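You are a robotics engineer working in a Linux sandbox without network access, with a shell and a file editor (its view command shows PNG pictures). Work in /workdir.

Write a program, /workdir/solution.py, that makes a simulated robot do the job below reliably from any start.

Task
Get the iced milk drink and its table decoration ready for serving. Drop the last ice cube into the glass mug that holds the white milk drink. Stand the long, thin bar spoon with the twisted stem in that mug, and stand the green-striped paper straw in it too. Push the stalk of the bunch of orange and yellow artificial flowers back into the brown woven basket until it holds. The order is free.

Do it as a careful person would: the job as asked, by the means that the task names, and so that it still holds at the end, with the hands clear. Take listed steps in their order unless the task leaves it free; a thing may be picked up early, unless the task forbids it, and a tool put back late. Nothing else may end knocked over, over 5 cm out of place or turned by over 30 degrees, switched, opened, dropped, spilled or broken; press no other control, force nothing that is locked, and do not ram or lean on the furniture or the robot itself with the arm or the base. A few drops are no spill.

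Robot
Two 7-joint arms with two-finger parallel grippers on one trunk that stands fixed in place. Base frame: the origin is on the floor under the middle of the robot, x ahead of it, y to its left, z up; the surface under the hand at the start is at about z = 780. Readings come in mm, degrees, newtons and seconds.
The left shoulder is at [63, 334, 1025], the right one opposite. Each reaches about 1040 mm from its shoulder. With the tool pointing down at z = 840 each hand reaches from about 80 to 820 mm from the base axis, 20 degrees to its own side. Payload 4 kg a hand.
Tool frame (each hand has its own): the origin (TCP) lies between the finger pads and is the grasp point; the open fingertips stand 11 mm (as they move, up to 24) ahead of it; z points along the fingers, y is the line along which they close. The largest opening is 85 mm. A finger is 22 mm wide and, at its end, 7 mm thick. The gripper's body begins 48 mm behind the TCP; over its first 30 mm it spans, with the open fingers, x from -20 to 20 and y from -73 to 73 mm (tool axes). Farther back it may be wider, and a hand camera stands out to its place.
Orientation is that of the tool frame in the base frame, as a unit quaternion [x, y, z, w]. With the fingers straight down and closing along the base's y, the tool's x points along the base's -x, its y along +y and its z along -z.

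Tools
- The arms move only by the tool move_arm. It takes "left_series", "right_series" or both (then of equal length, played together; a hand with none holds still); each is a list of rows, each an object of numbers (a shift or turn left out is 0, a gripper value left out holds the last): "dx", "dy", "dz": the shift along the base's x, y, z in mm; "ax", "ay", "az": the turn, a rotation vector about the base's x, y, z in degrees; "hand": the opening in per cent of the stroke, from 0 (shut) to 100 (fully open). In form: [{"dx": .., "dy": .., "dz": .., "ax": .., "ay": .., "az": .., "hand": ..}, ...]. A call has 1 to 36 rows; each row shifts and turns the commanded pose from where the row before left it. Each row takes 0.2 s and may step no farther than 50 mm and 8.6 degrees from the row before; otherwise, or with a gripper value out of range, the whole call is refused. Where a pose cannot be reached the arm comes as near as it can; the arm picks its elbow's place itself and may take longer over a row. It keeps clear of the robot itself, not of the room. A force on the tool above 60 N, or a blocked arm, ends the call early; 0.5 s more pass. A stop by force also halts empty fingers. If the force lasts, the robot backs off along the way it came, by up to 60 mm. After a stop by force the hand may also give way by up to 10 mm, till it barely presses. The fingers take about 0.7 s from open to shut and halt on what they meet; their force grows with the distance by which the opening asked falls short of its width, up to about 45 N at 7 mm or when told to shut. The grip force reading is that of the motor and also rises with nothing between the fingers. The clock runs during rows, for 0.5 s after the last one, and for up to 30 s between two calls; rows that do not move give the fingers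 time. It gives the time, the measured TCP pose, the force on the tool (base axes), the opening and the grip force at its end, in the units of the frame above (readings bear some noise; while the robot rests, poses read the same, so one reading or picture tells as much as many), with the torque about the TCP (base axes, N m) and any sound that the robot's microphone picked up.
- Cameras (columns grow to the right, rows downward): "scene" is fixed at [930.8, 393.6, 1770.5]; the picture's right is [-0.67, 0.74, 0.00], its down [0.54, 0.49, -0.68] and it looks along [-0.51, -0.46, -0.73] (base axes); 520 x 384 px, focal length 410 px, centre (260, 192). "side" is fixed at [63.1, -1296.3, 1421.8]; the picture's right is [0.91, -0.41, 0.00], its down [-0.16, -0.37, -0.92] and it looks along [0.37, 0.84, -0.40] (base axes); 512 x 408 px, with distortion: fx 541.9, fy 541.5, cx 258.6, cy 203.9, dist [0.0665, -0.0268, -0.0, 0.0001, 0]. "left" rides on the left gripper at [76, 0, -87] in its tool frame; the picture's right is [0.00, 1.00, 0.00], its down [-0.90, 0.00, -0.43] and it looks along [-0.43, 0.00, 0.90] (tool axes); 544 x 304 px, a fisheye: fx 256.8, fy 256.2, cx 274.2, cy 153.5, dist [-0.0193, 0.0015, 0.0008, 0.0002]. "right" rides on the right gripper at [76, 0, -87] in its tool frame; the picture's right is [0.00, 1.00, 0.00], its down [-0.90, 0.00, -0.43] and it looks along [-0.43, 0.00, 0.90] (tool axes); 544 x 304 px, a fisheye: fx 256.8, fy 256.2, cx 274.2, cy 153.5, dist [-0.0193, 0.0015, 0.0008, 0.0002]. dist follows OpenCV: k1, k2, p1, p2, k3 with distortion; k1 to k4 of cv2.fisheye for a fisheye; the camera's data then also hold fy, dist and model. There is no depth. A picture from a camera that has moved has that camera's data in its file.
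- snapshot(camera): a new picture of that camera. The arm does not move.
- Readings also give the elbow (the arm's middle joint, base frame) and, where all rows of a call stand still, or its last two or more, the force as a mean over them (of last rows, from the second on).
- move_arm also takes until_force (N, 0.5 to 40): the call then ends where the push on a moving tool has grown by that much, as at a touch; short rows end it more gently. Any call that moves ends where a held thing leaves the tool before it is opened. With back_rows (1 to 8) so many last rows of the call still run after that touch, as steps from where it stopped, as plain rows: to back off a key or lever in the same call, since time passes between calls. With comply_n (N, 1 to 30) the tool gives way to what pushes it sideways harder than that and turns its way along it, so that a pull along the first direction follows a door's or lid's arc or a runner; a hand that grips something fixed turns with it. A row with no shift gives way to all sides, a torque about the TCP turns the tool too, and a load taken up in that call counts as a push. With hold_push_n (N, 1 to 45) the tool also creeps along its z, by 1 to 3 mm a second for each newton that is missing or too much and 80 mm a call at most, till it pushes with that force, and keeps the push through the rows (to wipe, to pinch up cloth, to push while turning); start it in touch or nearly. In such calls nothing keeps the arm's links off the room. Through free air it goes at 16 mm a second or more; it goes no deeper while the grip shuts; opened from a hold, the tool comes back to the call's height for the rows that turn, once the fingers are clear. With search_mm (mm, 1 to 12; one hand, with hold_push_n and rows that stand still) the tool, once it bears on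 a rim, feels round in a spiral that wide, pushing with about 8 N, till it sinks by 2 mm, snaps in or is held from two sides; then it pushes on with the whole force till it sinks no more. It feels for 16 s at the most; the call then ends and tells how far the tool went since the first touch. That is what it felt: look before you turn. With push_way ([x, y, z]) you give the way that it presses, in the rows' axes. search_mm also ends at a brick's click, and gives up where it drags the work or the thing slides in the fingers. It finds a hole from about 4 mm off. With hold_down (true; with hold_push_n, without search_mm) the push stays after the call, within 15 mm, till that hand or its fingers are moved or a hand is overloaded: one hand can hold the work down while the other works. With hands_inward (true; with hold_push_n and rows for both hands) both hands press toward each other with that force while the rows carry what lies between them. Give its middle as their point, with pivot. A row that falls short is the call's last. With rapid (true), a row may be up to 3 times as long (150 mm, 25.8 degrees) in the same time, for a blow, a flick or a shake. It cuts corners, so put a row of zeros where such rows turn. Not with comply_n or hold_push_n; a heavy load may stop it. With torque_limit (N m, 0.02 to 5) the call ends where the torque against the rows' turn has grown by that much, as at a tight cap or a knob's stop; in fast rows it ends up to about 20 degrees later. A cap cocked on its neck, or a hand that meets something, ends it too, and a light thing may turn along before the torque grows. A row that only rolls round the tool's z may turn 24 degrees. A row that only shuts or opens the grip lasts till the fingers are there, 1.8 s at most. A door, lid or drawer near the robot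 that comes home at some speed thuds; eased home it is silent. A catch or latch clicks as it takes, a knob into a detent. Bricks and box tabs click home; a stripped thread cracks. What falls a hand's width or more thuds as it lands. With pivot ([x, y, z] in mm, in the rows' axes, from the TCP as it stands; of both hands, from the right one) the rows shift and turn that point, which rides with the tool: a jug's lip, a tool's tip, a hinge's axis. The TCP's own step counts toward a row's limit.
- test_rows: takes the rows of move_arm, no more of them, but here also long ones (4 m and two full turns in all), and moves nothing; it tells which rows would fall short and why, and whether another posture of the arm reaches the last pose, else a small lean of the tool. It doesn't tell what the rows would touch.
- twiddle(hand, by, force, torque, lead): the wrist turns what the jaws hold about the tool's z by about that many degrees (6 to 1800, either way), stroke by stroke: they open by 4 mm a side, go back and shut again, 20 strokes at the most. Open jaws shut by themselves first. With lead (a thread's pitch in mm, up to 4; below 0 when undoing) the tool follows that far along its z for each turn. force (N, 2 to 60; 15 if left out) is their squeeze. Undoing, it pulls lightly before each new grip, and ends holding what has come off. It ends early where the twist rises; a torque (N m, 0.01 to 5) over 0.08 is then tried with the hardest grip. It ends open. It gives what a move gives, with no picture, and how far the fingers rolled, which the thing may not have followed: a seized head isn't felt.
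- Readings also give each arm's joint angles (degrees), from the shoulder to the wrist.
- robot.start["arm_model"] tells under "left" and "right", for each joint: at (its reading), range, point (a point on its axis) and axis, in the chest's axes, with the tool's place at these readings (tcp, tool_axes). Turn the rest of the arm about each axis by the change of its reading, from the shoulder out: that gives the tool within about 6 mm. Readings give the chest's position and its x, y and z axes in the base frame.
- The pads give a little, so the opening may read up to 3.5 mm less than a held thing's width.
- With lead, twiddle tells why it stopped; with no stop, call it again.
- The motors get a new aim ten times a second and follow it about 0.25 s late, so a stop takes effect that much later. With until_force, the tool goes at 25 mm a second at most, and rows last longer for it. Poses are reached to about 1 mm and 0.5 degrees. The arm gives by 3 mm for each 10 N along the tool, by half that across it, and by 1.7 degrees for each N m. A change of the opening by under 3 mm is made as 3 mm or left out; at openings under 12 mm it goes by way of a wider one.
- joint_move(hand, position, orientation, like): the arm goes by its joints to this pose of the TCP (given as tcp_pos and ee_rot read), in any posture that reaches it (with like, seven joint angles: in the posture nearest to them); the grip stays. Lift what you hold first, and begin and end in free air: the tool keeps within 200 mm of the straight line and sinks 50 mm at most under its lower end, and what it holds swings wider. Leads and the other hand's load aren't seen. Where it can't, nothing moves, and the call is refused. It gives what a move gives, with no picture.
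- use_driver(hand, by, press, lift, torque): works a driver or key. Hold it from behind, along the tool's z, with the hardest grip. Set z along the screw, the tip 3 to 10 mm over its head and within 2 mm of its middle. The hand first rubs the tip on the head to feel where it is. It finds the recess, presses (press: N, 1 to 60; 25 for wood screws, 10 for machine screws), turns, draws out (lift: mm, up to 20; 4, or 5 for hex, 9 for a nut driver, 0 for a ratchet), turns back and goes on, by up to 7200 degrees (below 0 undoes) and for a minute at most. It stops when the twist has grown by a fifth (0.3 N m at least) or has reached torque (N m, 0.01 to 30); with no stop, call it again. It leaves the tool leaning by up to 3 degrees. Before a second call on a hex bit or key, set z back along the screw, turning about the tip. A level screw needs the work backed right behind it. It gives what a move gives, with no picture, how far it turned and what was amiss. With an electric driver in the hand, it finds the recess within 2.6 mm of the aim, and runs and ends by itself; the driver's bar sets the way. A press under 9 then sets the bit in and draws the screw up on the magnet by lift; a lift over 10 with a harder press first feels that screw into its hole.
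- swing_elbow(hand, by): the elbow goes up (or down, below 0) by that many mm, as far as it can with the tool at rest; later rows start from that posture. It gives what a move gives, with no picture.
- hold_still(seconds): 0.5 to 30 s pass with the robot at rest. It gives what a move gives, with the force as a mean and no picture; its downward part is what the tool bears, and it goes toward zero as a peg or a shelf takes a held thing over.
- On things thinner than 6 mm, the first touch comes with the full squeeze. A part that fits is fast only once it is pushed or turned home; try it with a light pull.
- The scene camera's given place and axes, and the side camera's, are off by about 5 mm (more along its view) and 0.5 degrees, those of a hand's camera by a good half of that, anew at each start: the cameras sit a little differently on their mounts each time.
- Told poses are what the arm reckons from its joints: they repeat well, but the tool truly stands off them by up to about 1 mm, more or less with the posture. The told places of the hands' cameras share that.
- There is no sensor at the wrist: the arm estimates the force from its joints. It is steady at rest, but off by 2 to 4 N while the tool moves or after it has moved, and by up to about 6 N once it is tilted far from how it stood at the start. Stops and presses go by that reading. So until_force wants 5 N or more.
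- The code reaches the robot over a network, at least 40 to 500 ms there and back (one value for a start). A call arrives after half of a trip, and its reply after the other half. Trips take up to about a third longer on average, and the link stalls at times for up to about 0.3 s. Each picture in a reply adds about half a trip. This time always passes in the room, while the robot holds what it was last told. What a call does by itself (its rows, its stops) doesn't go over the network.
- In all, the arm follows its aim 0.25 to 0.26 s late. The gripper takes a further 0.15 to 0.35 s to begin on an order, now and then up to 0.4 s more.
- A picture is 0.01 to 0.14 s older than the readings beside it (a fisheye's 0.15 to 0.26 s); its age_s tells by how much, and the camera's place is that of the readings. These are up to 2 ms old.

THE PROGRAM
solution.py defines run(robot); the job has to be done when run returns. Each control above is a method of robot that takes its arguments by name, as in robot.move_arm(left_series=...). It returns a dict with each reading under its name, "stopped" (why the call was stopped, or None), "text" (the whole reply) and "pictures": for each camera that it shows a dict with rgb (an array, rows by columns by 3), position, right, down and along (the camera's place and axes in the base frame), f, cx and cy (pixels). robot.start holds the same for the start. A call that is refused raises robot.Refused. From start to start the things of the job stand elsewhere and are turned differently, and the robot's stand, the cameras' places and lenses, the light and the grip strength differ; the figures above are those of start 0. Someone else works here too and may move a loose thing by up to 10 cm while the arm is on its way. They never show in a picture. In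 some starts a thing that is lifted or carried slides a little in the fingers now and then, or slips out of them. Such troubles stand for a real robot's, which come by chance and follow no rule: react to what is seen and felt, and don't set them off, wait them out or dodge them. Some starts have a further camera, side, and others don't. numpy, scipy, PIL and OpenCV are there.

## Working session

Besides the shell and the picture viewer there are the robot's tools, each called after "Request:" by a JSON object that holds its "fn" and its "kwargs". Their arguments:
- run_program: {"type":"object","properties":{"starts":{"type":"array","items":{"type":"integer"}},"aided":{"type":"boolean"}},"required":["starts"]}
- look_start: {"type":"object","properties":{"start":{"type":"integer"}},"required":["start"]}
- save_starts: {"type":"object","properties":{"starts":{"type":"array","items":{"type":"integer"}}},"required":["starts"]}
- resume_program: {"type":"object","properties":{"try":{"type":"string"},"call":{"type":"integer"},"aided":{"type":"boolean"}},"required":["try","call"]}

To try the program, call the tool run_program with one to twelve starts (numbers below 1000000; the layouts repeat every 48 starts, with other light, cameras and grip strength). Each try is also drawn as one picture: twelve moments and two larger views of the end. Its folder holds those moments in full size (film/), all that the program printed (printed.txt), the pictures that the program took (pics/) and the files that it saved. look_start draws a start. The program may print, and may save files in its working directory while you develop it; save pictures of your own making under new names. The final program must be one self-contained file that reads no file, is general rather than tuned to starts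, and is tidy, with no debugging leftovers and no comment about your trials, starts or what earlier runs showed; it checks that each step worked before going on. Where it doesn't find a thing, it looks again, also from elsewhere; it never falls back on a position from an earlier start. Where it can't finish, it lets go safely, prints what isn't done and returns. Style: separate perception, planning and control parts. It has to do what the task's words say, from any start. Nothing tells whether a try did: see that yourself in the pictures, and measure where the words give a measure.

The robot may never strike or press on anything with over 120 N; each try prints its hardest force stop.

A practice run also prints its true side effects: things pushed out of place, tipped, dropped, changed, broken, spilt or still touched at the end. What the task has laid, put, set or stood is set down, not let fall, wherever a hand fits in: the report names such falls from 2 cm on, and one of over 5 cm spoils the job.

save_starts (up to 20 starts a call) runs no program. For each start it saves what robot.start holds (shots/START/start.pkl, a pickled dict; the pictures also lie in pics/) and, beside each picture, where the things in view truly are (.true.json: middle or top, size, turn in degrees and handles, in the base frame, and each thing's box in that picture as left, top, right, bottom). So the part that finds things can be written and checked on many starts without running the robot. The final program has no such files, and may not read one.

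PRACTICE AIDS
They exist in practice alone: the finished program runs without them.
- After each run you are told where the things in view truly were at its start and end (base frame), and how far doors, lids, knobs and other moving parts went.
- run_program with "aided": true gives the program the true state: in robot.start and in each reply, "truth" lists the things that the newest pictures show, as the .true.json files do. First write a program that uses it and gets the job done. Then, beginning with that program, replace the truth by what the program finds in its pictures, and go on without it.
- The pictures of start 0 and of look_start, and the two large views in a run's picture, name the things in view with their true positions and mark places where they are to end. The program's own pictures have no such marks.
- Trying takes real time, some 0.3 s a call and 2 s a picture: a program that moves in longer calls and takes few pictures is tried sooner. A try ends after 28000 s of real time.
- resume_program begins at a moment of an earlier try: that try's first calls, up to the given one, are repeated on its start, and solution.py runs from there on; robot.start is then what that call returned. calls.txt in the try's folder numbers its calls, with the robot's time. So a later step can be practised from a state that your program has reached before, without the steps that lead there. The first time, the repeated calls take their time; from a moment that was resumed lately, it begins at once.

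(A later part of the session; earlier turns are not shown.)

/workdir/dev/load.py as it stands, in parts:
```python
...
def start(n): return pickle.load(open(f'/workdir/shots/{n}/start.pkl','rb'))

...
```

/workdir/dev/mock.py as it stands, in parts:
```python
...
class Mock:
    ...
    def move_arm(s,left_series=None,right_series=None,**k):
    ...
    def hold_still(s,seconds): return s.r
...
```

```bash
cd /workdir; cut -c1-100 runs/038_start1/printed.txt | sed -n '9,20p'; cat > solution.py <<'E'
import numpy as np
def run(robot):
    def g(o): return robot.move_arm(right_series=[{"hand":100*o/85}])
    def s(r): return f"{r['right_width']}/{r['right_grip_force']}"
    def t():
        return next(x for x in robot.snapshot(camera='right')['truth'] if x['name']=='paper straw')
    print(t())
    for pre,o in [(None,6.2),(14,6.0),(14,5.8),(14,5.8),(14,5.8),(14,5.8),(14,5.6),(14,5.6),(14,5.6),(14,5.6),(14,5.6),(14,5.6)]:
        a=g(pre) if pre else robot.start; r=g(o); u=robot.move_arm(right_series=[{"dz":15}]*2); x=t()
        print(a['right_width'],o,s(r),'up',s(u),x['centre'],x['foot_top_z'],x.get('size'))
        robot.move_arm(right_series=[{"dz":-15}]*2)
    g(28); robot.move_arm(right_series=[{"dz":20}]*5)
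E
```

```text
pre [427.3, -342.6, 804.8] w 13.9 g 0.0 [446.0, -406.0, 783.0] -73.0 157  []
ask 6 [427.3, -342.6, 804.8] w 6.1 g 0.0 [452.0, -404.0, 783.0] -68.0 157  []
  still [427.3, -342.6, 804.8] w 6.1 g 0.0 [452.0, -404.0, 783.0] -68.0 157  []
  up [427.2, -342.8, 835.2] w 6.1 g 0.0 [451.0, -405.0, 783.0] -68.0 157  []
pre [427.2, -342.7, 804.8] w 13.9 g 0.1 [451.0, -405.0, 783.0] -69.0 157  []
ask 5.5 [427.2, -342.7, 804.7] w 6.5 g 0.1 [451.0, -405.0, 783.0] -69.0 157  []
  still [427.2, -342.7, 804.7] w 6.5 g 0.1 [451.0, -405.0, 783.0] -69.0 157  []
  up [427.2, -342.6, 834.8] w 6.5 g 0.1 [451.0, -405.0, 783.0] -69.0 157  []
pre [427.2, -342.7, 804.8] w 14.3 g 0.1 [451.0, -405.0, 783.0] -69.0 157  []
ask 5 [427.2, -342.7, 804.8] w 5.1 g 3.0 [450.0, -405.0, 783.0] -70.0 157  []
  still [427.2, -342.7, 804.8] w 5.1 g 3.4 [450.0, -405.0, 783.0] -70.0 157  []
  up [427.0, -342.4, 835.0] w 5.1 g 3.7 [450.0, -405.0, 813.0] -70.0 157  []
```

Request:
{"fn": "resume_program", "kwargs": {"try": "056_start138", "call": 235, "aided": true}}

```text
start 138: the program ran to its end; ended at 468 s after 62 calls; force stops 0; side effects: none; picture: runs/061_start138/film.png
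truly, at the start (base frame, mm): ice cube middle [822.0, -324.0, 796.0], turned 143.0 degrees; glass mug middle [493.0, 75.0, 846.0], turned -22.0 degrees; bar spoon middle [422.0, -480.0, 784.0], turned -100.0 degrees; glass mug top [471.0, 84.0, 791.0], turned -22.0 degrees; paper straw middle [365.0, -74.0, 783.0], turned -44.0 degrees; woven flower basket middle [619.0, -205.0, 826.0], turned 173.0 degrees; artificial flower bunch middle [478.0, 254.0, 836.0], turned -138.0 degrees; spoon middle [670.0, -370.0, 789.0], turned -4.0 degrees; clear plastic tub middle [700.0, 50.0, 812.0], turned -88.0 degrees; coconut jelly middle [699.0, 50.0, 790.0]
truly, at the end (base frame, mm): glass mug middle [493.0, 75.0, 846.0], turned -22.0 degrees; bar spoon middle [466.0, 124.0, 917.0], turned -90.0 degrees; glass mug top [471.0, 84.0, 791.0], turned -22.0 degrees; paper straw middle [366.0, -74.0, 783.0], turned -44.0 degrees; woven flower basket middle [620.0, -207.0, 826.0], turned 176.0 degrees; artificial flower bunch middle [606.0, -216.0, 877.0], turned -88.0 degrees; clear plastic tub middle [700.0, 50.0, 812.0], turned -88.0 degrees; coconut jelly middle [699.0, 50.0, 790.0]
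{'name': 'paper straw', 'centre': [365.0, -74.0, 783.0], 'size': [197.0, 6.0, 6.0], 'yaw': -44.0, 'tilt': 0, 'foot_top_z': [780.0, 786.0]}
28.0 6.2 5.9/0.1 up 5.9/0.0 [365.0, -74.0, 783.0] [779.0, 787.0] [197.0, 6.0, 6.0]
14.0 6.0 5.6/1.5 up 5.6/1.6 [365.0, -75.0, 813.0] [809.0, 817.0] [197.0, 6.0, 6.0]
14.0 5.8 5.6/0.3 up 5.6/0.3 [365.0, -75.0, 812.0] [808.0, 816.0] [197.0, 6.0, 6.0]
13.7 5.8 5.6/2.0 up 5.6/1.8 [365.0, -74.0, 813.0] [809.0, 817.0] [197.0, 6.0, 6.0]
13.7 5.8 5.6/1.0 up 5.6/0.3 [365.0, -74.0, 812.0] [808.0, 816.0] [197.0, 6.0, 6.0]
13.7 5.8 5.6/3.3 up 5.6/3.3 [365.0, -74.0, 812.0] [808.0, 816.0] [197.0, 6.0, 6.0]
13.7 5.6 5.6/0.2 up 5.6/0.4 [366.0, -74.0, 813.0] [809.0, 817.0] [197.0, 6.0, 6.0]
13.7 5.6 5.6/2.2 up 5.6/1.8 [365.0, -75.0, 812.0] [808.0, 816.0] [197.0, 6.0, 6.0]
13.7 5.6 5.6/1.0 up 5.6/0.9 [365.0, -75.0, 812.0] [808.0, 816.0] [197.0, 6.0, 6.0]
13.7 5.6 5.3/3.6 up 5.3/3.0 [365.0, -75.0, 812.0] [808.0, 816.0] [197.0, 6.0, 6.0]
13.7 5.6 5.6/0.4 up 5.6/0.0 [364.0, -75.0, 783.0] [779.0, 787.0] [197.0, 6.0, 6.0]
13.7 5.6 5.3/0.2 up 5.3/0.0 [365.0, -75.0, 783.0] [779.0, 787.0] [197.0, 6.0, 6.0]
```

```bash
cd /workdir; cat > solution.py <<'E'
import numpy as np
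from scipy.spatial.transform import Rotation
def run(robot):
    rnd=np.random.default_rng(1)
    def g(o): return robot.move_arm(right_series=[{"hand":100*o/85}])
    def f(n=3):
        R=[robot.hold_still(seconds=0.5) for _ in range(n)]; return R[-1]['right_width'],np.mean([r['right_grip_force'] for r in R])
    def t(): return next(x for x in robot.snapshot(camera='right')['truth'] if x['name']=='paper straw')
    X=Rotation.from_quat(robot.start['right_ee_rot']).as_matrix()[:,0]
    print('empty',f(6))
    for k in range(10):
        out=[]
        for o in np.linspace(6.2,5.5,36):
            r=g(o); w,F=f(2); out.append(f"{w}/{F:.1f}")
            if F>=1.0: break
            g(14 if k%2 else rnd.uniform(11,16))
        robot.move_arm(right_series=[{"dz":15}]*2); x=t(); w,F=f()
        print('AB'[1-k%2],len(out),' '.join(out[-6:]),f'up {w}/{F:.1f}',x['centre'][2])
        robot.move_arm(right_series=[{"dz":-15}]*2); g(28)
        robot.move_arm(right_series=[{"dz":5},{"dx":-6*X[0],"dy":-6*X[1]},{"dz":-5}])
    robot.move_arm(right_series=[{"dz":20}]*5)
E
```

```text
(no output)
```

Request:
{"fn": "resume_program", "kwargs": {"try": "056_start138", "call": 235, "aided": true}}

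```text
start 138: the program ran to its end; ended at 854 s after 406 calls; force stops 0; side effects: none; picture: runs/062_start138/film.png
truly, at the start (base frame, mm): ice cube middle [822.0, -324.0, 796.0], turned 143.0 degrees; glass mug middle [493.0, 75.0, 846.0], turned -22.0 degrees; bar spoon middle [422.0, -480.0, 784.0], turned -100.0 degrees; glass mug top [471.0, 84.0, 791.0], turned -22.0 degrees; paper straw middle [365.0, -74.0, 783.0], turned -44.0 degrees; woven flower basket middle [619.0, -205.0, 826.0], turned 173.0 degrees; artificial flower bunch middle [478.0, 254.0, 836.0], turned -138.0 degrees; spoon middle [670.0, -370.0, 789.0], turned -4.0 degrees; clear plastic tub middle [700.0, 50.0, 812.0], turned -88.0 degrees; coconut jelly middle [699.0, 50.0, 790.0]
truly, at the end (base frame, mm): glass mug middle [493.0, 75.0, 846.0], turned -22.0 degrees; bar spoon middle [466.0, 124.0, 917.0], turned -90.0 degrees; glass mug top [471.0, 84.0, 791.0], turned -22.0 degrees; paper straw middle [365.0, -74.0, 783.0], turned -44.0 degrees; woven flower basket middle [620.0, -207.0, 826.0], turned 176.0 degrees; artificial flower bunch middle [606.0, -216.0, 877.0], turned -88.0 degrees; clear plastic tub middle [700.0, 50.0, 812.0], turned -88.0 degrees; coconut jelly middle [699.0, 50.0, 790.0]
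empty (28.0, np.float64(0.05000000000000001))
B 4 5.9/0.0 5.6/0.8 5.6/0.0 5.6/1.2 up 5.6/1.7 813.0
A 4 5.9/0.1 5.6/0.4 5.6/0.1 5.6/2.8 up 5.6/3.1 813.0
B 8 5.9/0.1 5.9/0.1 5.9/0.1 6.4/0.2 6.4/0.1 5.6/2.5 up 5.6/2.5 812.0
A 7 5.6/0.8 5.6/0.5 5.6/0.4 5.6/0.7 5.6/0.1 5.6/2.0 up 5.6/1.9 812.0
B 4 5.9/0.0 5.9/0.4 5.6/0.2 5.3/3.6 up 5.3/3.7 812.0
A 2 5.9/0.0 5.6/1.1 up 5.6/1.3 812.0
B 36 5.9/0.0 5.9/0.1 5.9/0.0 5.6/0.5 5.9/0.1 5.9/0.1 up 12.0/0.0 783.0
A 8 5.6/0.6 5.6/0.8 5.6/0.5 5.6/0.3 5.6/0.2 5.3/2.5 up 5.3/2.8 813.0
B 3 5.9/0.0 5.6/0.1 5.3/3.2 up 5.3/2.8 813.0
A 6 5.9/0.0 5.3/0.5 5.3/0.8 5.9/0.1 5.3/0.7 5.3/3.5 up 5.3/3.0 813.0
```

Request:
{"fn": "resume_program", "kwargs": {"try": "056_start135", "call": 304, "aided": true}}

```text
start 135: the program ran to its end; ended at 949 s after 317 calls; force stops 0; side effects: none; picture: runs/063_start135/film.png
truly, at the start (base frame, mm): ice cube middle [872.0, -325.0, 796.0], turned 143.0 degrees; glass mug middle [420.0, -94.0, 846.0], turned 103.0 degrees; bar spoon middle [408.0, -354.0, 784.0], turned 62.0 degrees; glass mug top [425.0, -117.0, 791.0], turned 103.0 degrees; paper straw middle [545.0, -162.0, 783.0], turned -65.0 degrees; woven flower basket middle [719.0, -183.0, 826.0], turned -138.0 degrees; artificial flower bunch middle [528.0, 254.0, 836.0], turned -138.0 degrees
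truly, at the end (base frame, mm): glass mug middle [420.0, -94.0, 846.0], turned 103.0 degrees; bar spoon middle [431.0, -77.0, 916.0], turned -99.0 degrees; glass mug top [425.0, -117.0, 791.0], turned 103.0 degrees; paper straw middle [547.0, -166.0, 783.0], turned -64.0 degrees; woven flower basket middle [723.0, -185.0, 826.0], turned -136.0 degrees; artificial flower bunch middle [710.0, -194.0, 877.0], turned -86.0 degrees; spoon middle [720.0, -370.0, 789.0], turned -4.0 degrees; clear plastic tub middle [750.0, 50.0, 812.0], turned -88.0 degrees; coconut jelly middle [749.0, 50.0, 790.0]; serving spoon middle [750.0, -435.0, 791.0], turned 3.0 degrees; glass ice bowl middle [900.0, -345.0, 798.0], turned -90.0 degrees; teaspoon middle [690.0, -540.0, 787.0], turned 5.0 degrees
truly, parts that move: dial turns from 0 (shut) to 355 (open) degrees: 0 at the start, 0 to 0 on the way, 0 at the end
empty (27.6, np.float64(0.09999999999999999))
B 1 5.6/1.9 up 5.2/2.0 812.0
A 3 6.0/0.1 5.6/0.1 5.6/1.9 up 5.6/1.8 813.0
B 2 6.0/0.2 5.6/1.4 up 5.6/1.1 813.0
A 9 5.6/0.7 5.6/0.7 5.6/0.8 5.6/0.6 5.6/0.5 5.6/1.1 up 5.6/0.7 813.0
B 6 6.0/0.1 6.0/0.1 5.6/0.6 5.6/0.9 5.6/0.8 5.6/1.1 up 5.6/0.9 813.0
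A 6 6.4/0.1 6.8/0.2 7.2/0.1 6.0/0.3 5.6/0.3 5.6/1.0 up 5.6/1.0 813.0
B 5 6.0/0.1 6.4/0.2 6.4/0.2 6.8/0.2 5.6/1.2 up 5.6/1.4 813.0
A 3 6.0/0.0 6.0/0.1 5.6/1.3 up 5.6/1.2 813.0
B 22 5.6/0.9 5.6/0.7 5.6/0.3 5.6/0.7 5.6/0.5 5.6/1.1 up 5.6/0.9 813.0
A 3 6.0/0.1 5.6/0.8 5.6/1.0 up 5.6/0.9 813.0
```

```bash
cd /workdir; ls; cat dev/b.sh; wc -l src/*.py; cat src/d_control.py
```

```text
dev
pics
runs
shots
solution.py
src
start0
tmp
#!/bin/bash
# dev/b.sh aided | dev | final
cd /workdir
case $1 in
 aided) (cat src/*.py dev/devtools.py; echo; echo "find=true_find") > solution.py;;
 dev) cat src/*.py dev/devtools.py > solution.py;;
esac
  145 src/a_head.py
  218 src/b_see.py
  296 src/b_t.py
  149 src/b_z.py
  256 src/c_plan.py
  204 src/c_task.py
  147 src/d_control.py
  520 src/e_job.py
 1935 total
# ======================================================================================
# Control
# ======================================================================================

class Robot:
    """Moves the arms and the fingers, takes pictures and keeps the latest readings."""

    STROKE = 85.0

    def __init__(self, robot):
        self.robot = robot
        self.reading = robot.start
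        self.planner = Planner(robot.start)
        self.aim = {hand: self.pose(hand) for hand in HANDS}
        self.sounds = ""
        self.mounting = {hand: Mounting() for hand in HANDS}

    def pose(self, hand):
        rotation = Rotation.from_quat(self.reading[hand + "_ee_rot"]).as_matrix()
        return Pose(np.array(self.reading[hand + "_tcp_pos"]), rotation)

    def joints(self, hand):
        return np.array(self.reading[hand + "_joint angles"])

    def width(self, hand):
        return self.reading[hand + "_width"]

    def squeeze(self, hand):
        return self.reading[hand + "_grip_force"]

    def push(self, hand):
        """The force with which the hand presses down."""
        return self.reading[hand + "_wrist_force"][2]

    def holds(self, hand, hold):
        return hold.widths[0] < self.width(hand) < hold.widths[1] and self.squeeze(hand) > 1.5

    def settle(self):
        self.reading = self.robot.hold_still(seconds=0.5)

    def view(self, hand, tag=""):
        self.settle()
        reply = self.robot.snapshot(camera=hand)
        view = View(reply["pictures"][hand], self.pose(hand), self.width(hand), self.mounting[hand])
        record(self, view, reply, hand, tag)  # DEV
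        return view

    def take(self, hand, reply):
        """Keeps the readings of a call that moved a hand; gives the reason if it was stopped."""
        self.reading = reply
        self.sounds += "".join(line for line in reply["text"].splitlines() if line.startswith("heard"))
        if reply["stopped"]:
            self.aim[hand] = self.pose(hand)
        return reply["stopped"]

    def send(self, hand, rows, **options):
        reply = self.robot.move_arm(**{hand + "_series": rows}, **options)
        trace("rows", hand, len(rows), options, reply)  # DEV
        return self.take(hand, reply)

    def feel(self, hand, *goals, step=30.0, **options):
        """Leads the tool through the poses by rows; gives the reason if it was stopped."""
        poses = [self.aim[hand]]
        for goal in goals:
            poses += poses[-1].steps_to(goal, step, min(8.0, step / 3))
        rows = []
        for a, b in zip(poses, poses[1:]):
            values = np.concatenate([b.p - a.p, Rotation.from_matrix(b.R @ a.R.T).as_rotvec(degrees=True)])
            rows.append(dict(zip(("dx", "dy", "dz", "ax", "ay", "az"), map(float, values))))
        for first in range(0, len(rows), 36):
            stopped = self.send(hand, rows[first:first + 36], **options)
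            if stopped:
                return stopped
        self.aim[hand] = poses[-1]
        return None

    def move(self, hand, *goals, **options):
        """Leads the tool through the poses by rows, where nothing should be in its way."""
        stopped = self.feel(hand, *goals, **options)
        if stopped:
            raise Trouble(f"the {hand} hand was {stopped}")
        if norm(self.pose(hand).p - self.aim[hand].p) > 18:
            raise Trouble(f"the {hand} hand falls short of where it is sent")

    def leave(self, hand, *goals, step=15.0):
        """Leads the tool out of a narrow place, and goes on if a thing slips from it on the way."""
        for goal in goals:
            if self.feel(hand, goal, step=step):
                self.feel(hand, goal, step=step)

    @contextmanager
    def venture(self, hand, *way_out):
        """However the block ends, the hand leaves by these poses."""
        try:
            yield
        finally:
            self.leave(hand, *way_out)

    def grip(self, hand, opening):
        rows = [{"hand": float(np.clip(100 * opening / self.STROKE, 0, 100))}]
        if self.send(hand, rows):
            self.send(hand, rows)

    def grip_gently(self, hand, width):
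        """Takes a thin-walled thing. The fingers land up to a millimetre off what is asked, so they are asked for
        just under its width, and anew until they bear on it."""
        for under in np.linspace(0.4, 0.9, 32):
            self.grip(hand, width - under)
            self.settle()
            if self.squeeze(hand) >= 3.3:
                return
            self.grip(hand, width + 8)

    def hop(self, hand, q):
        """Goes to a nearby posture by the joints, or by rows where that is refused; tells whether it got there."""
        goal = self.planner.arms[hand].pose(q)
        try:
            reply = self.robot.joint_move(hand=hand, position=goal.p.tolist(), like=q.tolist(),
                                          orientation=Rotation.from_matrix(goal.R).as_quat().tolist())
        except self.robot.Refused:
            trace("refused")  # DEV
            self.move(hand, goal)
        else:
            trace("hop", hand, "", "", reply)  # DEV
            self.aim[hand] = goal
            if self.take(hand, reply):
                raise Trouble(f"the {hand} hand was {reply['stopped']}")
        return np.abs(self.joints(hand) - q).max() < 20 and norm(self.pose(hand).p - goal.p) < 10

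    def travel(self, hand, options, things, target, loads):
        """Cruises to the first pose of the best option that can be reached, and gives that option's poses."""
        other = other_hand(hand)
        other_arm = self.planner.whole_arm(other, self.joints(other), self.width(other), loads.get(other, NOTHING))
        room = Room(other_arm, things, target, loads.get(hand, NOTHING), self.width(hand))
        for tries in (600, 1200, 2400):
            ranked = self.planner.choose(hand, self.joints(hand), options, room, tries)
            trace("ranked", hand, len(options), [(int(i), round(c)) for i, _, c in ranked[:4]])  # DEV
            for index, posture, _ in ranked[:5]:
                path = self.planner.route(hand, self.joints(hand), posture, room)
                if path is None:
                    continue
                if all(self.hop(hand, q) for q in self.planner.hops(hand, path)):
                    return options[index][1]
                break
        raise Unreachable(f"the {hand} arm finds no way to where it is needed")
```

```bash
cd /workdir; cat src/e_job.py
```

```text
@dataclass
class Burden:
    """A thing in a hand: its name, the way it is held, its pose in the hand now and when the fingers shut on it."""
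    name: str
    hold: Hold
    pose: Pose
    first_pose: Pose
    first_view: View = None


def is_slight(change, point, limit):
    """Whether a change of pose shifts a point by less than the limit, and turns it little."""
    return norm(change.to_room(point) - point) < limit and Rotation.from_matrix(change.R).magnitude() < math.radians(15)


class Worker:
    """Knows where the things are and which hand holds what; looks for things, takes them up and sets them down."""

    def __init__(self, robot):
        self.bot = Robot(robot)
        self.places = {}
        self.last_seen = {}
        self.origins = {}
        self.burdens = {}
        self.misses = {hand: [] for hand in HANDS}

    def travel(self, hand, options, target=None, extra=NOTHING):
        """Takes the hand to the first pose of the best option; the later poses may come close to the target."""
        shapes = {name: shape_of(name, pose) for name, pose in self.places.items()}
        shape = shapes.pop(target, NOTHING)
        loads = {h: shape_of(b.name, b.pose) for h, b in self.burdens.items() if b.name not in self.places}
        return self.bot.travel(hand, options, np.vstack([extra, *shapes.values()]), shape, loads)

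    def rest(self, hand):
        options = rest_poses(hand)
        if norm(self.bot.pose(hand).p - options[0][1][0].p) > 20:
            self.travel(hand, options)

    def survey(self):
        """Looks over the whole table with both hands' cameras, calibrates these and notes what they show."""
        for hand in HANDS:
            self.bot.grip(hand, Robot.STROKE)
            self.rest(hand)
        views = {hand: [] for hand in HANDS}
        for hand in HANDS:
            for pose in survey_poses(hand):
                with suppress(Unreachable):
                    self.travel(hand, [(0, [pose])])
                    views[hand].append(self.bot.view(hand, "survey"))
            self.rest(hand)
            calibrate(views[hand])
        for name in FINDERS:
            self.note(name, views["left"] + views["right"])

    def note(self, name, views, around=None):
        """Looks for a thing in the views, where it was or else around a spot, and notes and gives its pose."""
        expected = self.places.get(name)
        self.forget(name)
        found = FINDERS[name](views, middle_of(name, expected) if expected else around, expected)
        judged(name, views, found)  # DEV
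        if found:
            self.places[name] = found
        return found

    def forget(self, name):
        if name in self.places:
            self.last_seen[name] = middle_of(name, self.places.pop(name))

    def look(self, hand, name, tag=""):
        """Finds a thing anew from where the hand is; gives how it has moved since."""
        before = self.places[name]
        if not self.note(name, [self.bot.view(hand, tag + " " + name)]):
            raise Trouble(f"the {name} is not seen where it was")
        return self.places[name] * before.inverse()

    def views_of(self, spot, distance, rises=(70, 80, 60)):
        """Two views of a spot from different sides, by the empty hand that is nearest to it."""
        hand = min(HANDS, key=lambda h: (h in self.burdens, norm(spot - self.bot.planner.arms[h].shoulder)))
        self.rest(other_hand(hand))
        self.bot.grip(hand, Robot.STROKE)
        views, azimuths = [], np.arange(0, 360, 45) + self.bot.planner.random.uniform(0, 45)
        with suppress(Unreachable):
            for _ in range(2):
                self.travel(hand, watch_poses(spot, azimuths, rises, distance))
                views.append(self.bot.view(hand, "inspect"))
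                azimuths = azimuth_of(views[0].eye.p - spot) + np.arange(90, 271, 30)
        return views

    def whereabouts(self, name):
        """The pose of a thing; if that is not known, the table is searched for it."""
        for spot in search_spots(self.last_seen.get(name)):
            if name not in self.places:
                views = self.views_of(spot + UP * 90, 300)
                if views:
                    self.note(name, views, spot)
        if name not in self.places:
            raise Missing(f"the {name} is nowhere to be seen")
        return self.places[name]

    def approach(self, hand, name, options_for, opening=None):
        """Takes the hand to the first pose of an option, following the thing, and gives the option's poses."""
        for _ in range(4):
            options = shunning(options_for(self.whereabouts(name)), self.misses[hand])
            if opening:
                self.bot.grip(hand, opening)
            poses = self.travel(hand, options, name)
            change = self.look(hand, name, "hover")
            if is_slight(change, poses[-1].p, 20):
                return [change * pose for pose in poses]
        raise Trouble(f"the {name} does not stay in one place")

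    def seize(self, hand, name, hold, options_for):
        """Shuts the fingers on a thing and gives the pose in which they did, and those that follow it; else the hand
        backs out again."""
        bot = self.bot
        hover, near, grip, *onward = self.approach(hand, name, options_for, hold.opening)
        way_out = [hover]
        try:
            bot.move(hand, hover)
            bot.move(hand, near, step=10, until_force=12)
            before, change = self.places[name], self.look(hand, name, "near")
            if not is_slight(change, grip.p, 12):
                raise Trouble(f"the {name} has been moved")
            if hold.look_closely:
                near, grip, *onward = (change * pose for pose in (near, grip, *onward))
            else:
                self.places[name] = before
            way_out = [near, hover]
            bot.move(hand, near)
            if bot.feel(hand, grip, step=5, until_force=12) and norm(bot.pose(hand).p - grip.p) > 3:
                raise Trouble(f"the fingers meet something on their way to the {name}")
            bot.view(hand, "at " + name)  # DEV
            if name == "straw":
                bot.grip_gently(hand, STRAW_WIDTH)
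            else:
                bot.grip(hand, 0)
            if not bot.holds(hand, hold):
                raise Trouble(f"the fingers stand at {bot.width(hand):.0f} mm and do not hold the {name}")
        except Trouble:
            self.misses[hand].append(grip)
            bot.grip(hand, hold.opening)
            bot.leave(hand, *way_out)
            raise
        self.misses[hand].clear()
        return grip, onward

    def pick(self, hand, name, options_for):
        """Takes a thing up, unless the hand has it already."""
        if hand not in self.burdens:
            self.whereabouts(name)
            self.rest(other_hand(hand))
            grip, lift = self.seize(hand, name, HOLDS[name], options_for)
            origin = self.places.pop(name)
            if name == "straw" and origin.to_tool(grip.p)[2] < STICK_LENGTH[name] / 2:
                origin = reversed_stick(name, origin)
            self.origins[name], held = origin, grip.inverse() * origin
            self.burdens[hand] = Burden(name, HOLDS[name], held, held, self.bot.view(hand, "shut " + name))
            self.bot.leave(hand, *lift, step=12)
            self.bot.view(hand, "up " + name)  # DEV
        self.make_sure(hand)

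    def make_sure(self, hand):
        if not self.bot.holds(hand, self.burdens[hand].hold):
            raise Trouble(f"the {self.burdens[hand].name} has slipped out of the {hand} hand")

    def let_go(self, hand, opening):
        burden = self.burdens.pop(hand)
        self.last_seen[burden.name] = middle_of(burden.name, self.bot.pose(hand) * burden.pose)
        self.bot.grip(hand, opening)

    def take_stock(self):
        """Finds out which hand has lost what it held."""
        self.bot.settle()
        for hand, burden in list(self.burdens.items()):
            if not self.bot.holds(hand, burden.hold):
                self.let_go(hand, burden.hold.opening)

    def put_back(self):
        """Sets what the hands hold down where it was taken from, or else on whatever is below them."""
        bot = self.bot
        for hand, burden in list(self.burdens.items()):
            try:
                self.rest(other_hand(hand))
                poses = self.travel(hand, put_backs(burden.name, self.origins[burden.name], burden.first_pose))
                way_down, way_out = poses[1:3], poses[3:]
            except Unreachable:
                here = bot.aim[hand]
                way_down, way_out = [Pose(at_height(here.p, TABLE + 25), here.R)], [here]
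            with bot.venture(hand, *way_out):
                bot.feel(hand, *way_down, step=6, until_force=12)
                bot.view(hand, "put back")  # DEV
                self.let_go(hand, max(burden.hold.opening, bot.width(hand) + 12))


# ======================================================================================
# The job
# ======================================================================================

class Job(Worker):
    """Carries out the four steps, checks each, and tries again where one has failed."""

    ATTEMPTS = 7
    STEPS = {"ice": "drop the ice cube into the mug", "bunch": "push the flowers into the basket",
             "spoon": "stand the bar spoon in the mug", "straw": "stand the straw in the mug"}

    def __init__(self, robot):
        super().__init__(robot)
        self.done = set()
        self.pressed_home = False

    def run(self):
        try:
            self.survey()
            for name in self.STEPS:
                self.carry_out(name)
            for hand in HANDS:
                self.rest(hand)
        except Trouble as trouble:
            print(f"Giving up: {trouble}")
        undone = [text for name, text in self.STEPS.items() if name not in self.done]
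        print("Not done: " + "; ".join(undone) if undone else "The drink and its decoration are ready.")

    def carry_out(self, name):
        """Tries a step till its thing is seen where it belongs. The hands are empty afterwards."""
        step = {"ice": self.serve_ice, "bunch": self.plant_bunch}.get(name, partial(self.stand_stick, name))
        hands = HANDS if name == "bunch" else HANDS[::-1]
        try:
            for _ in range(self.ATTEMPTS):
                if isinstance(self.attempt(name, step, *hands), Unreachable):
                    self.put_back()
                    hands = hands[::-1]
                self.attempt(name, self.check, name)
                if name in self.done:
                    return
        except Missing as missing:
            print(f"{name}: {missing}")
        self.put_back()

    def attempt(self, name, action, *arguments):
        """Gives the trouble that the action has run into, if any."""
        try:
            action(*arguments)
        except Missing:
            raise
        except Trouble as trouble:
            print(f"{name}: {trouble}")
            trace("TROUBLE", trouble)  # DEV
            self.take_stock()
            return trouble
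        return None

    def check(self, name):
        """Once a thing has left the hands and is not known to lie on the table, looks whether it is in its place."""
        place = self.places.get(name)
        if self.burdens or (place and (name == "ice" or not stands(place))):
            return
        if name == "bunch":
            if place and self.is_in_basket():
                self.done.add(name)
        elif name in self.last_seen and norm((self.last_seen[name] - self.whereabouts("mug").p)[:2]) < 200:
            if any(self.is_in_mug(name) for _ in range(2)):
                self.done.add(name)
            else:
                self.forget(name)

    def inspect_mug(self, distance=330):
        """Finds the mug anew, and the sticks that have been stood in it; gives the views that show them."""
        views = self.views_of(self.whereabouts("mug").p, distance)
        if not (views and self.note("mug", views)):
            raise Trouble("the mug is not seen where it was")
        for name in self.done.intersection(STICK_LENGTH):
            self.note_standing(name, views)
        return views

    def note_standing(self, name, views):
        found = standing_stick(name, views, self.places["mug"], self.places.get(name))
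        judged(name, views, found)  # DEV
        if found:
            self.places[name] = found
        return found

    def is_in_mug(self, name):
        if name == "ice":
            return floating_ice(self.inspect_mug(240), self.places["mug"])
        return self.note_standing(name, self.inspect_mug())

    def is_in_basket(self):
        """Whether the bunch has been pressed home, and stands upright and deep in the foam."""
        views = self.views_of(self.places["bunch"].to_room(BUNCH_MIDDLE), 280, (55, 65, 75))
        bunch = views and self.note("bunch", views)
        return bunch and self.pressed_home and bunch.p[2] < FOAM_LEVEL - 30 and angle_between(bunch.z, UP) < 10

    # The ice cube ---------------------------------------------------------------------------

    def serve_ice(self, hand, idle):
        bot = self.bot
        self.pick(hand, "ice", ice_grasps)
        self.whereabouts("mug")
        self.rest(idle)
        hover, release = self.approach(hand, "mug", partial(ice_drops, self.burdens[hand].pose))
        with bot.venture(hand, hover):
            bot.move(hand, hover)
            bot.move(hand, release, step=5, until_force=8)
            bot.view(hand, "release ice")  # DEV
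            self.let_go(hand, bot.width(hand) + 9)

    # The spoon and the straw ----------------------------------------------------------------

    def stand_stick(self, name, hand, watcher):
        """One hand holds the stick over the mug; the other one's camera tells how the two stand to each other."""
        bot = self.bot
        self.pick(hand, name, partial(stick_grasps, name))
        hover, mouth, bottom, back, away = self.aim_stick(hand, watcher)
        try:
            bot.move(hand, hover, step=15)
            bot.move(hand, mouth, step=5, until_force=8)
            self.confirm_mug(bot.view(watcher, "mouth " + name))
            bot.feel(hand, bottom, step=5, until_force=5)
            self.make_sure(hand)
            if bot.pose(hand).p[2] > bottom.p[2] + 30:
                raise Trouble(f"the {name} is stopped above the mug's bottom")
        except Trouble:
            bot.leave(hand, hover)
            raise
        bot.view(watcher, "bottom " + name)  # DEV
        self.places[name] = bot.pose(hand) * self.burdens[hand].pose
        self.let_go(hand, 40)
        bot.view(watcher, "released " + name)  # DEV
        bot.leave(hand, back, away)
        bot.view(watcher, "left " + name)  # DEV

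    def aim_stick(self, hand, watcher):
        """Brings the held stick over the mug and finds how it sits in the fingers; gives the poses that stand it."""
        bot, burden = self.bot, self.burdens[hand]
        for _ in range(3):
            if "mug" not in self.places:
                self.inspect_mug()
            mug, held, shoulder = self.places["mug"], burden.pose, bot.planner.arms[hand].shoulder
            neighbour = self.places["spoon"] if "spoon" in self.done else None
            self.rest(watcher)
            poses = self.travel(hand, stick_entries(burden.name, held, shoulder, mug, neighbour), "mug")
            seen = self.watch_stick(hand, watcher, poses)
            self.make_sure(hand)
            if not seen:
                self.put_back()
                raise Trouble(f"the {burden.name} is not seen in the {hand} hand")
            burden.pose = bot.pose(hand).inverse() * seen
            if angle_between(burden.pose.z, held.z) < 8:
                return [(pose * held * burden.pose.inverse()).shifted(self.places["mug"].p - mug.p) for pose in poses]
        raise Trouble(f"the {burden.name} keeps turning between the fingers")

    def watch_stick(self, hand, watcher, poses):
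        """Looks at the mug and the held stick from the side, clear of the hand's poses; gives the stick's pose."""
        bot, burden = self.bot, self.burdens[hand]
        swept = np.vstack([carried(hand_balls(burden.hold.opening) + [0, 0, 0, 15], pose) for pose in poses])
        bot.grip(watcher, Robot.STROKE)
        for sides, rises in (((90, 75, 105), (45, 35, 55)), ((55, 125), (55, 45, 35)), ((70, 110), (30, 40, 60))):
            azimuths = [azimuth_of(poses[0].z) + sign * side for sign in (1, -1) for side in sides]
            options = watch_poses(self.places["mug"].p + UP * 50, azimuths, rises, 320, (0, 90, 270))
            with suppress(Unreachable):
                self.travel(watcher, options, extra=swept)
                view = bot.view(watcher, "watch " + burden.name)
                self.confirm_mug(view)
                seen = held_stick(burden.name, view, bot.pose(hand) * burden.pose, STICK_HOLD[burden.name])
                judged(burden.name, [view], seen)  # DEV
                if seen:
                    return seen
        return None

    def confirm_mug(self, view):
        before = self.places["mug"]
        if not self.note("mug", [view]) or norm(self.places["mug"].p - before.p) > 15:
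            self.forget("mug")
            raise Trouble("the mug is not seen where it was")

    # The bunch ------------------------------------------------------------------------------

    def plant_bunch(self, holder, presser):
        """One hand sets the stalk's tip into the hole. Its fingers cannot follow the stalk past the basket's rim,
        so the other hand takes the bunch over at the top and presses it home."""
        bot = self.bot
        self.put_back()
        bunch = self.whereabouts("bunch")
        if stands(bunch):
            self.places["bunch"] = bunch.turned(swing(bunch.z, UP), middle_of("bunch", bunch))
            self.rest(holder)
            self.take_crown(presser)
            self.press_home(presser)
            return
        self.pick(holder, "bunch", stalk_grasps)
        self.follow_hold(holder, bot.view(holder, "held bunch"))
        hover, hole = self.aim_stalk(holder, presser)
        try:
            self.thread_stalk(holder, hole)
            self.take_crown(presser)
        except Trouble:
            self.forget("bunch")
            self.rest(presser)
            bot.leave(holder, bot.aim[holder].shifted(UP * 30), hover)
            raise
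        self.let_go(holder, HOLDS["bunch"].opening)
        back, away = stalk_exit(bot.aim[holder])
        bot.leave(holder, back)
        bot.view(holder, "backed")  # DEV
        with bot.venture(holder, away):
            self.press_home(presser)

    def follow_hold(self, hand, view):
        """Notes how far the bunch has slid between the pads since they shut."""
        self.make_sure(hand)
        burden = self.burdens[hand]
        first, now = (bunch_in_hand(v, burden.first_pose) for v in (burden.first_view, view))
        change = first and now and now * first.inverse()
        trace("followed", change and (np.round(change.to_room(burden.first_pose.p) - burden.first_pose.p, 1), np.round(Rotation.from_matrix(change.R).as_rotvec(degrees=True))), best_fit.fits[0][0])  # DEV
        if not (change and is_slight(change, burden.first_pose.p, 7)):
            raise Trouble("the bunch has turned between the fingers")
        burden.pose = change * burden.first_pose

    def peek_at_hole(self, hand, expected):
        """Looks for the hole between the fingers that hold the bunch; a step aside may bring it into view."""
        start = self.bot.aim[hand]
        for aside in (0, 5, -5):
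            self.bot.move(hand, start.shifted(start.R[:, 1] * aside))
            view = self.bot.view(hand, "hover hole")
            self.follow_hold(hand, view)
            hole = hole_in_slit(view, expected)
            judged("basket", [view], hole)  # DEV
            if hole:
                return hole
        return None

    def aim_stalk(self, hand, helper):
        """Brings the stalk over the basket; gives the hand's pose there and the hole's."""
        shoulder, inspected = self.bot.planner.arms[hand].shoulder, False
        for _ in range(4):
            basket = self.whereabouts("basket")
            self.rest(helper)
            hover = self.travel(hand, stalk_entries(self.burdens[hand].pose, shoulder, basket), "basket")[0]
            hole = self.peek_at_hole(hand, basket)
            if hole or inspected:
                return hover, hole or basket
            found = self.note("basket", self.views_of(basket.p, 300))
            inspected = found and norm(found.p - basket.p) < 8
        raise Trouble("the basket does not stay in one place")

    def thread_stalk(self, hand, hole):
        """Sets the leaning stalk's tip on the near edge of the hole and slides it forward, so that it drops in.
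        If it does not, it slides back, as it has dragged the light basket along, and starts from another spot."""
        bot, burden = self.bot, self.burdens[hand]
        azimuth = azimuth_of(bot.aim[hand].z)

        def entry(ahead, height, lean=STALK_LEAN):
            return stalk_entry(hole.p, burden.pose, azimuth, ahead, height, lean)

        bot.move(hand, entry(0, 45), step=15)
        for start in (-3.5, 1, -8, 5.5, -12.5):
            bot.move(hand, entry(8, 24), step=8, until_force=10)
            hole = self.places["basket"] = self.peek_at_hole(hand, hole) or hole
            bot.move(hand, entry(start, 6), step=6)
            bot.move(hand, entry(start, -4), step=2)
            bot.move(hand, entry(start + 7, -4), step=1)
            bot.move(hand, entry(start + 6, -9), step=2)
            bot.view(hand, "entered")  # DEV
            bot.settle()
            trace("short", round(bot.pose(hand).p[2] - bot.aim[hand].p[2], 1), bot.reading["left_wrist_force"])  # DEV
            if bot.pose(hand).p[2] < bot.aim[hand].p[2] + 3.5:
                bot.move(hand, entry(start + 6, -5.5, STALK_RAISED), step=3)
                bot.view(hand, "handover")  # DEV
                self.places["bunch"] = bot.pose(hand) * burden.pose
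                return
            bot.move(hand, entry(start + 6, -4), entry(start, -4), entry(start, 8), step=2)
        raise Trouble("the stalk does not find the hole")

    def take_crown(self, hand):
        """Pinches the topmost berry ball of the bunch whose stalk is in the hole."""
        bunch = self.places["bunch"]
        for tries_left in (3, 2, 1, 0):
            try:
                pinch, _ = self.seize(hand, "bunch", HOLDS["crown"], crown_grasps)
            except Trouble as trouble:
                if not tries_left or isinstance(trouble, Unreachable):
                    raise
                print(f"bunch: {trouble}")
                self.places["bunch"] = bunch
            else:
                self.bot.view(hand, "shut crown")  # DEV
                held = pinch.inverse() * self.places.pop("bunch")
                self.burdens[hand] = Burden("bunch", HOLDS["crown"], held, held)
                return

    def press_home(self, hand):
        """Sets the bunch upright, lets the stalk slide down the hole and presses till it snaps in."""
        bot, held = self.bot, self.burdens[hand].pose
        bunch = bot.aim[hand] * held
        upright = bot.aim[hand].turned(swing(bunch.z, UP), bunch.p)
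        home = upright.shifted(UP * (FOAM_LEVEL - 40 - bunch.p[2]))
        if not bot.feel(hand, upright, step=5):
            bot.feel(hand, home.shifted(-UP * 10), step=5, until_force=8)
        trace("slid to", round(bot.pose(hand).p[2] - home.p[2], 1))  # DEV
        if bot.holds(hand, HOLDS["crown"]) and bot.pose(hand).p[2] > home.p[2] + 22:
            bot.leave(hand, upright.shifted(UP * 140))
            raise Trouble("the stalk does not slide down the hole")
        for _ in range(7):
            self.pressed_home = "snap" in bot.sounds or bot.push(hand) > 48
            if self.pressed_home or not bot.holds(hand, HOLDS["crown"]):
                break
            bot.feel(hand, bot.aim[hand].shifted(-UP * 10), step=3)
        trace("pressed to", round(bot.pose(hand).p[2] - home.p[2], 1), self.pressed_home, bot.push(hand))  # DEV
        bot.leave(hand, bot.pose(hand).shifted(UP), step=10)
        self.places["bunch"] = home * held
        self.let_go(hand, max(bot.width(hand), 20) + 14)
        back = bot.aim[hand].shifted(-bot.aim[hand].z * 60)
        bot.leave(hand, back, back.shifted(UP * 80), step=10)


def run(robot):
    try:  # DEV
        Job(robot).run()
    finally:  # DEV
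        save_log()  # DEV
```

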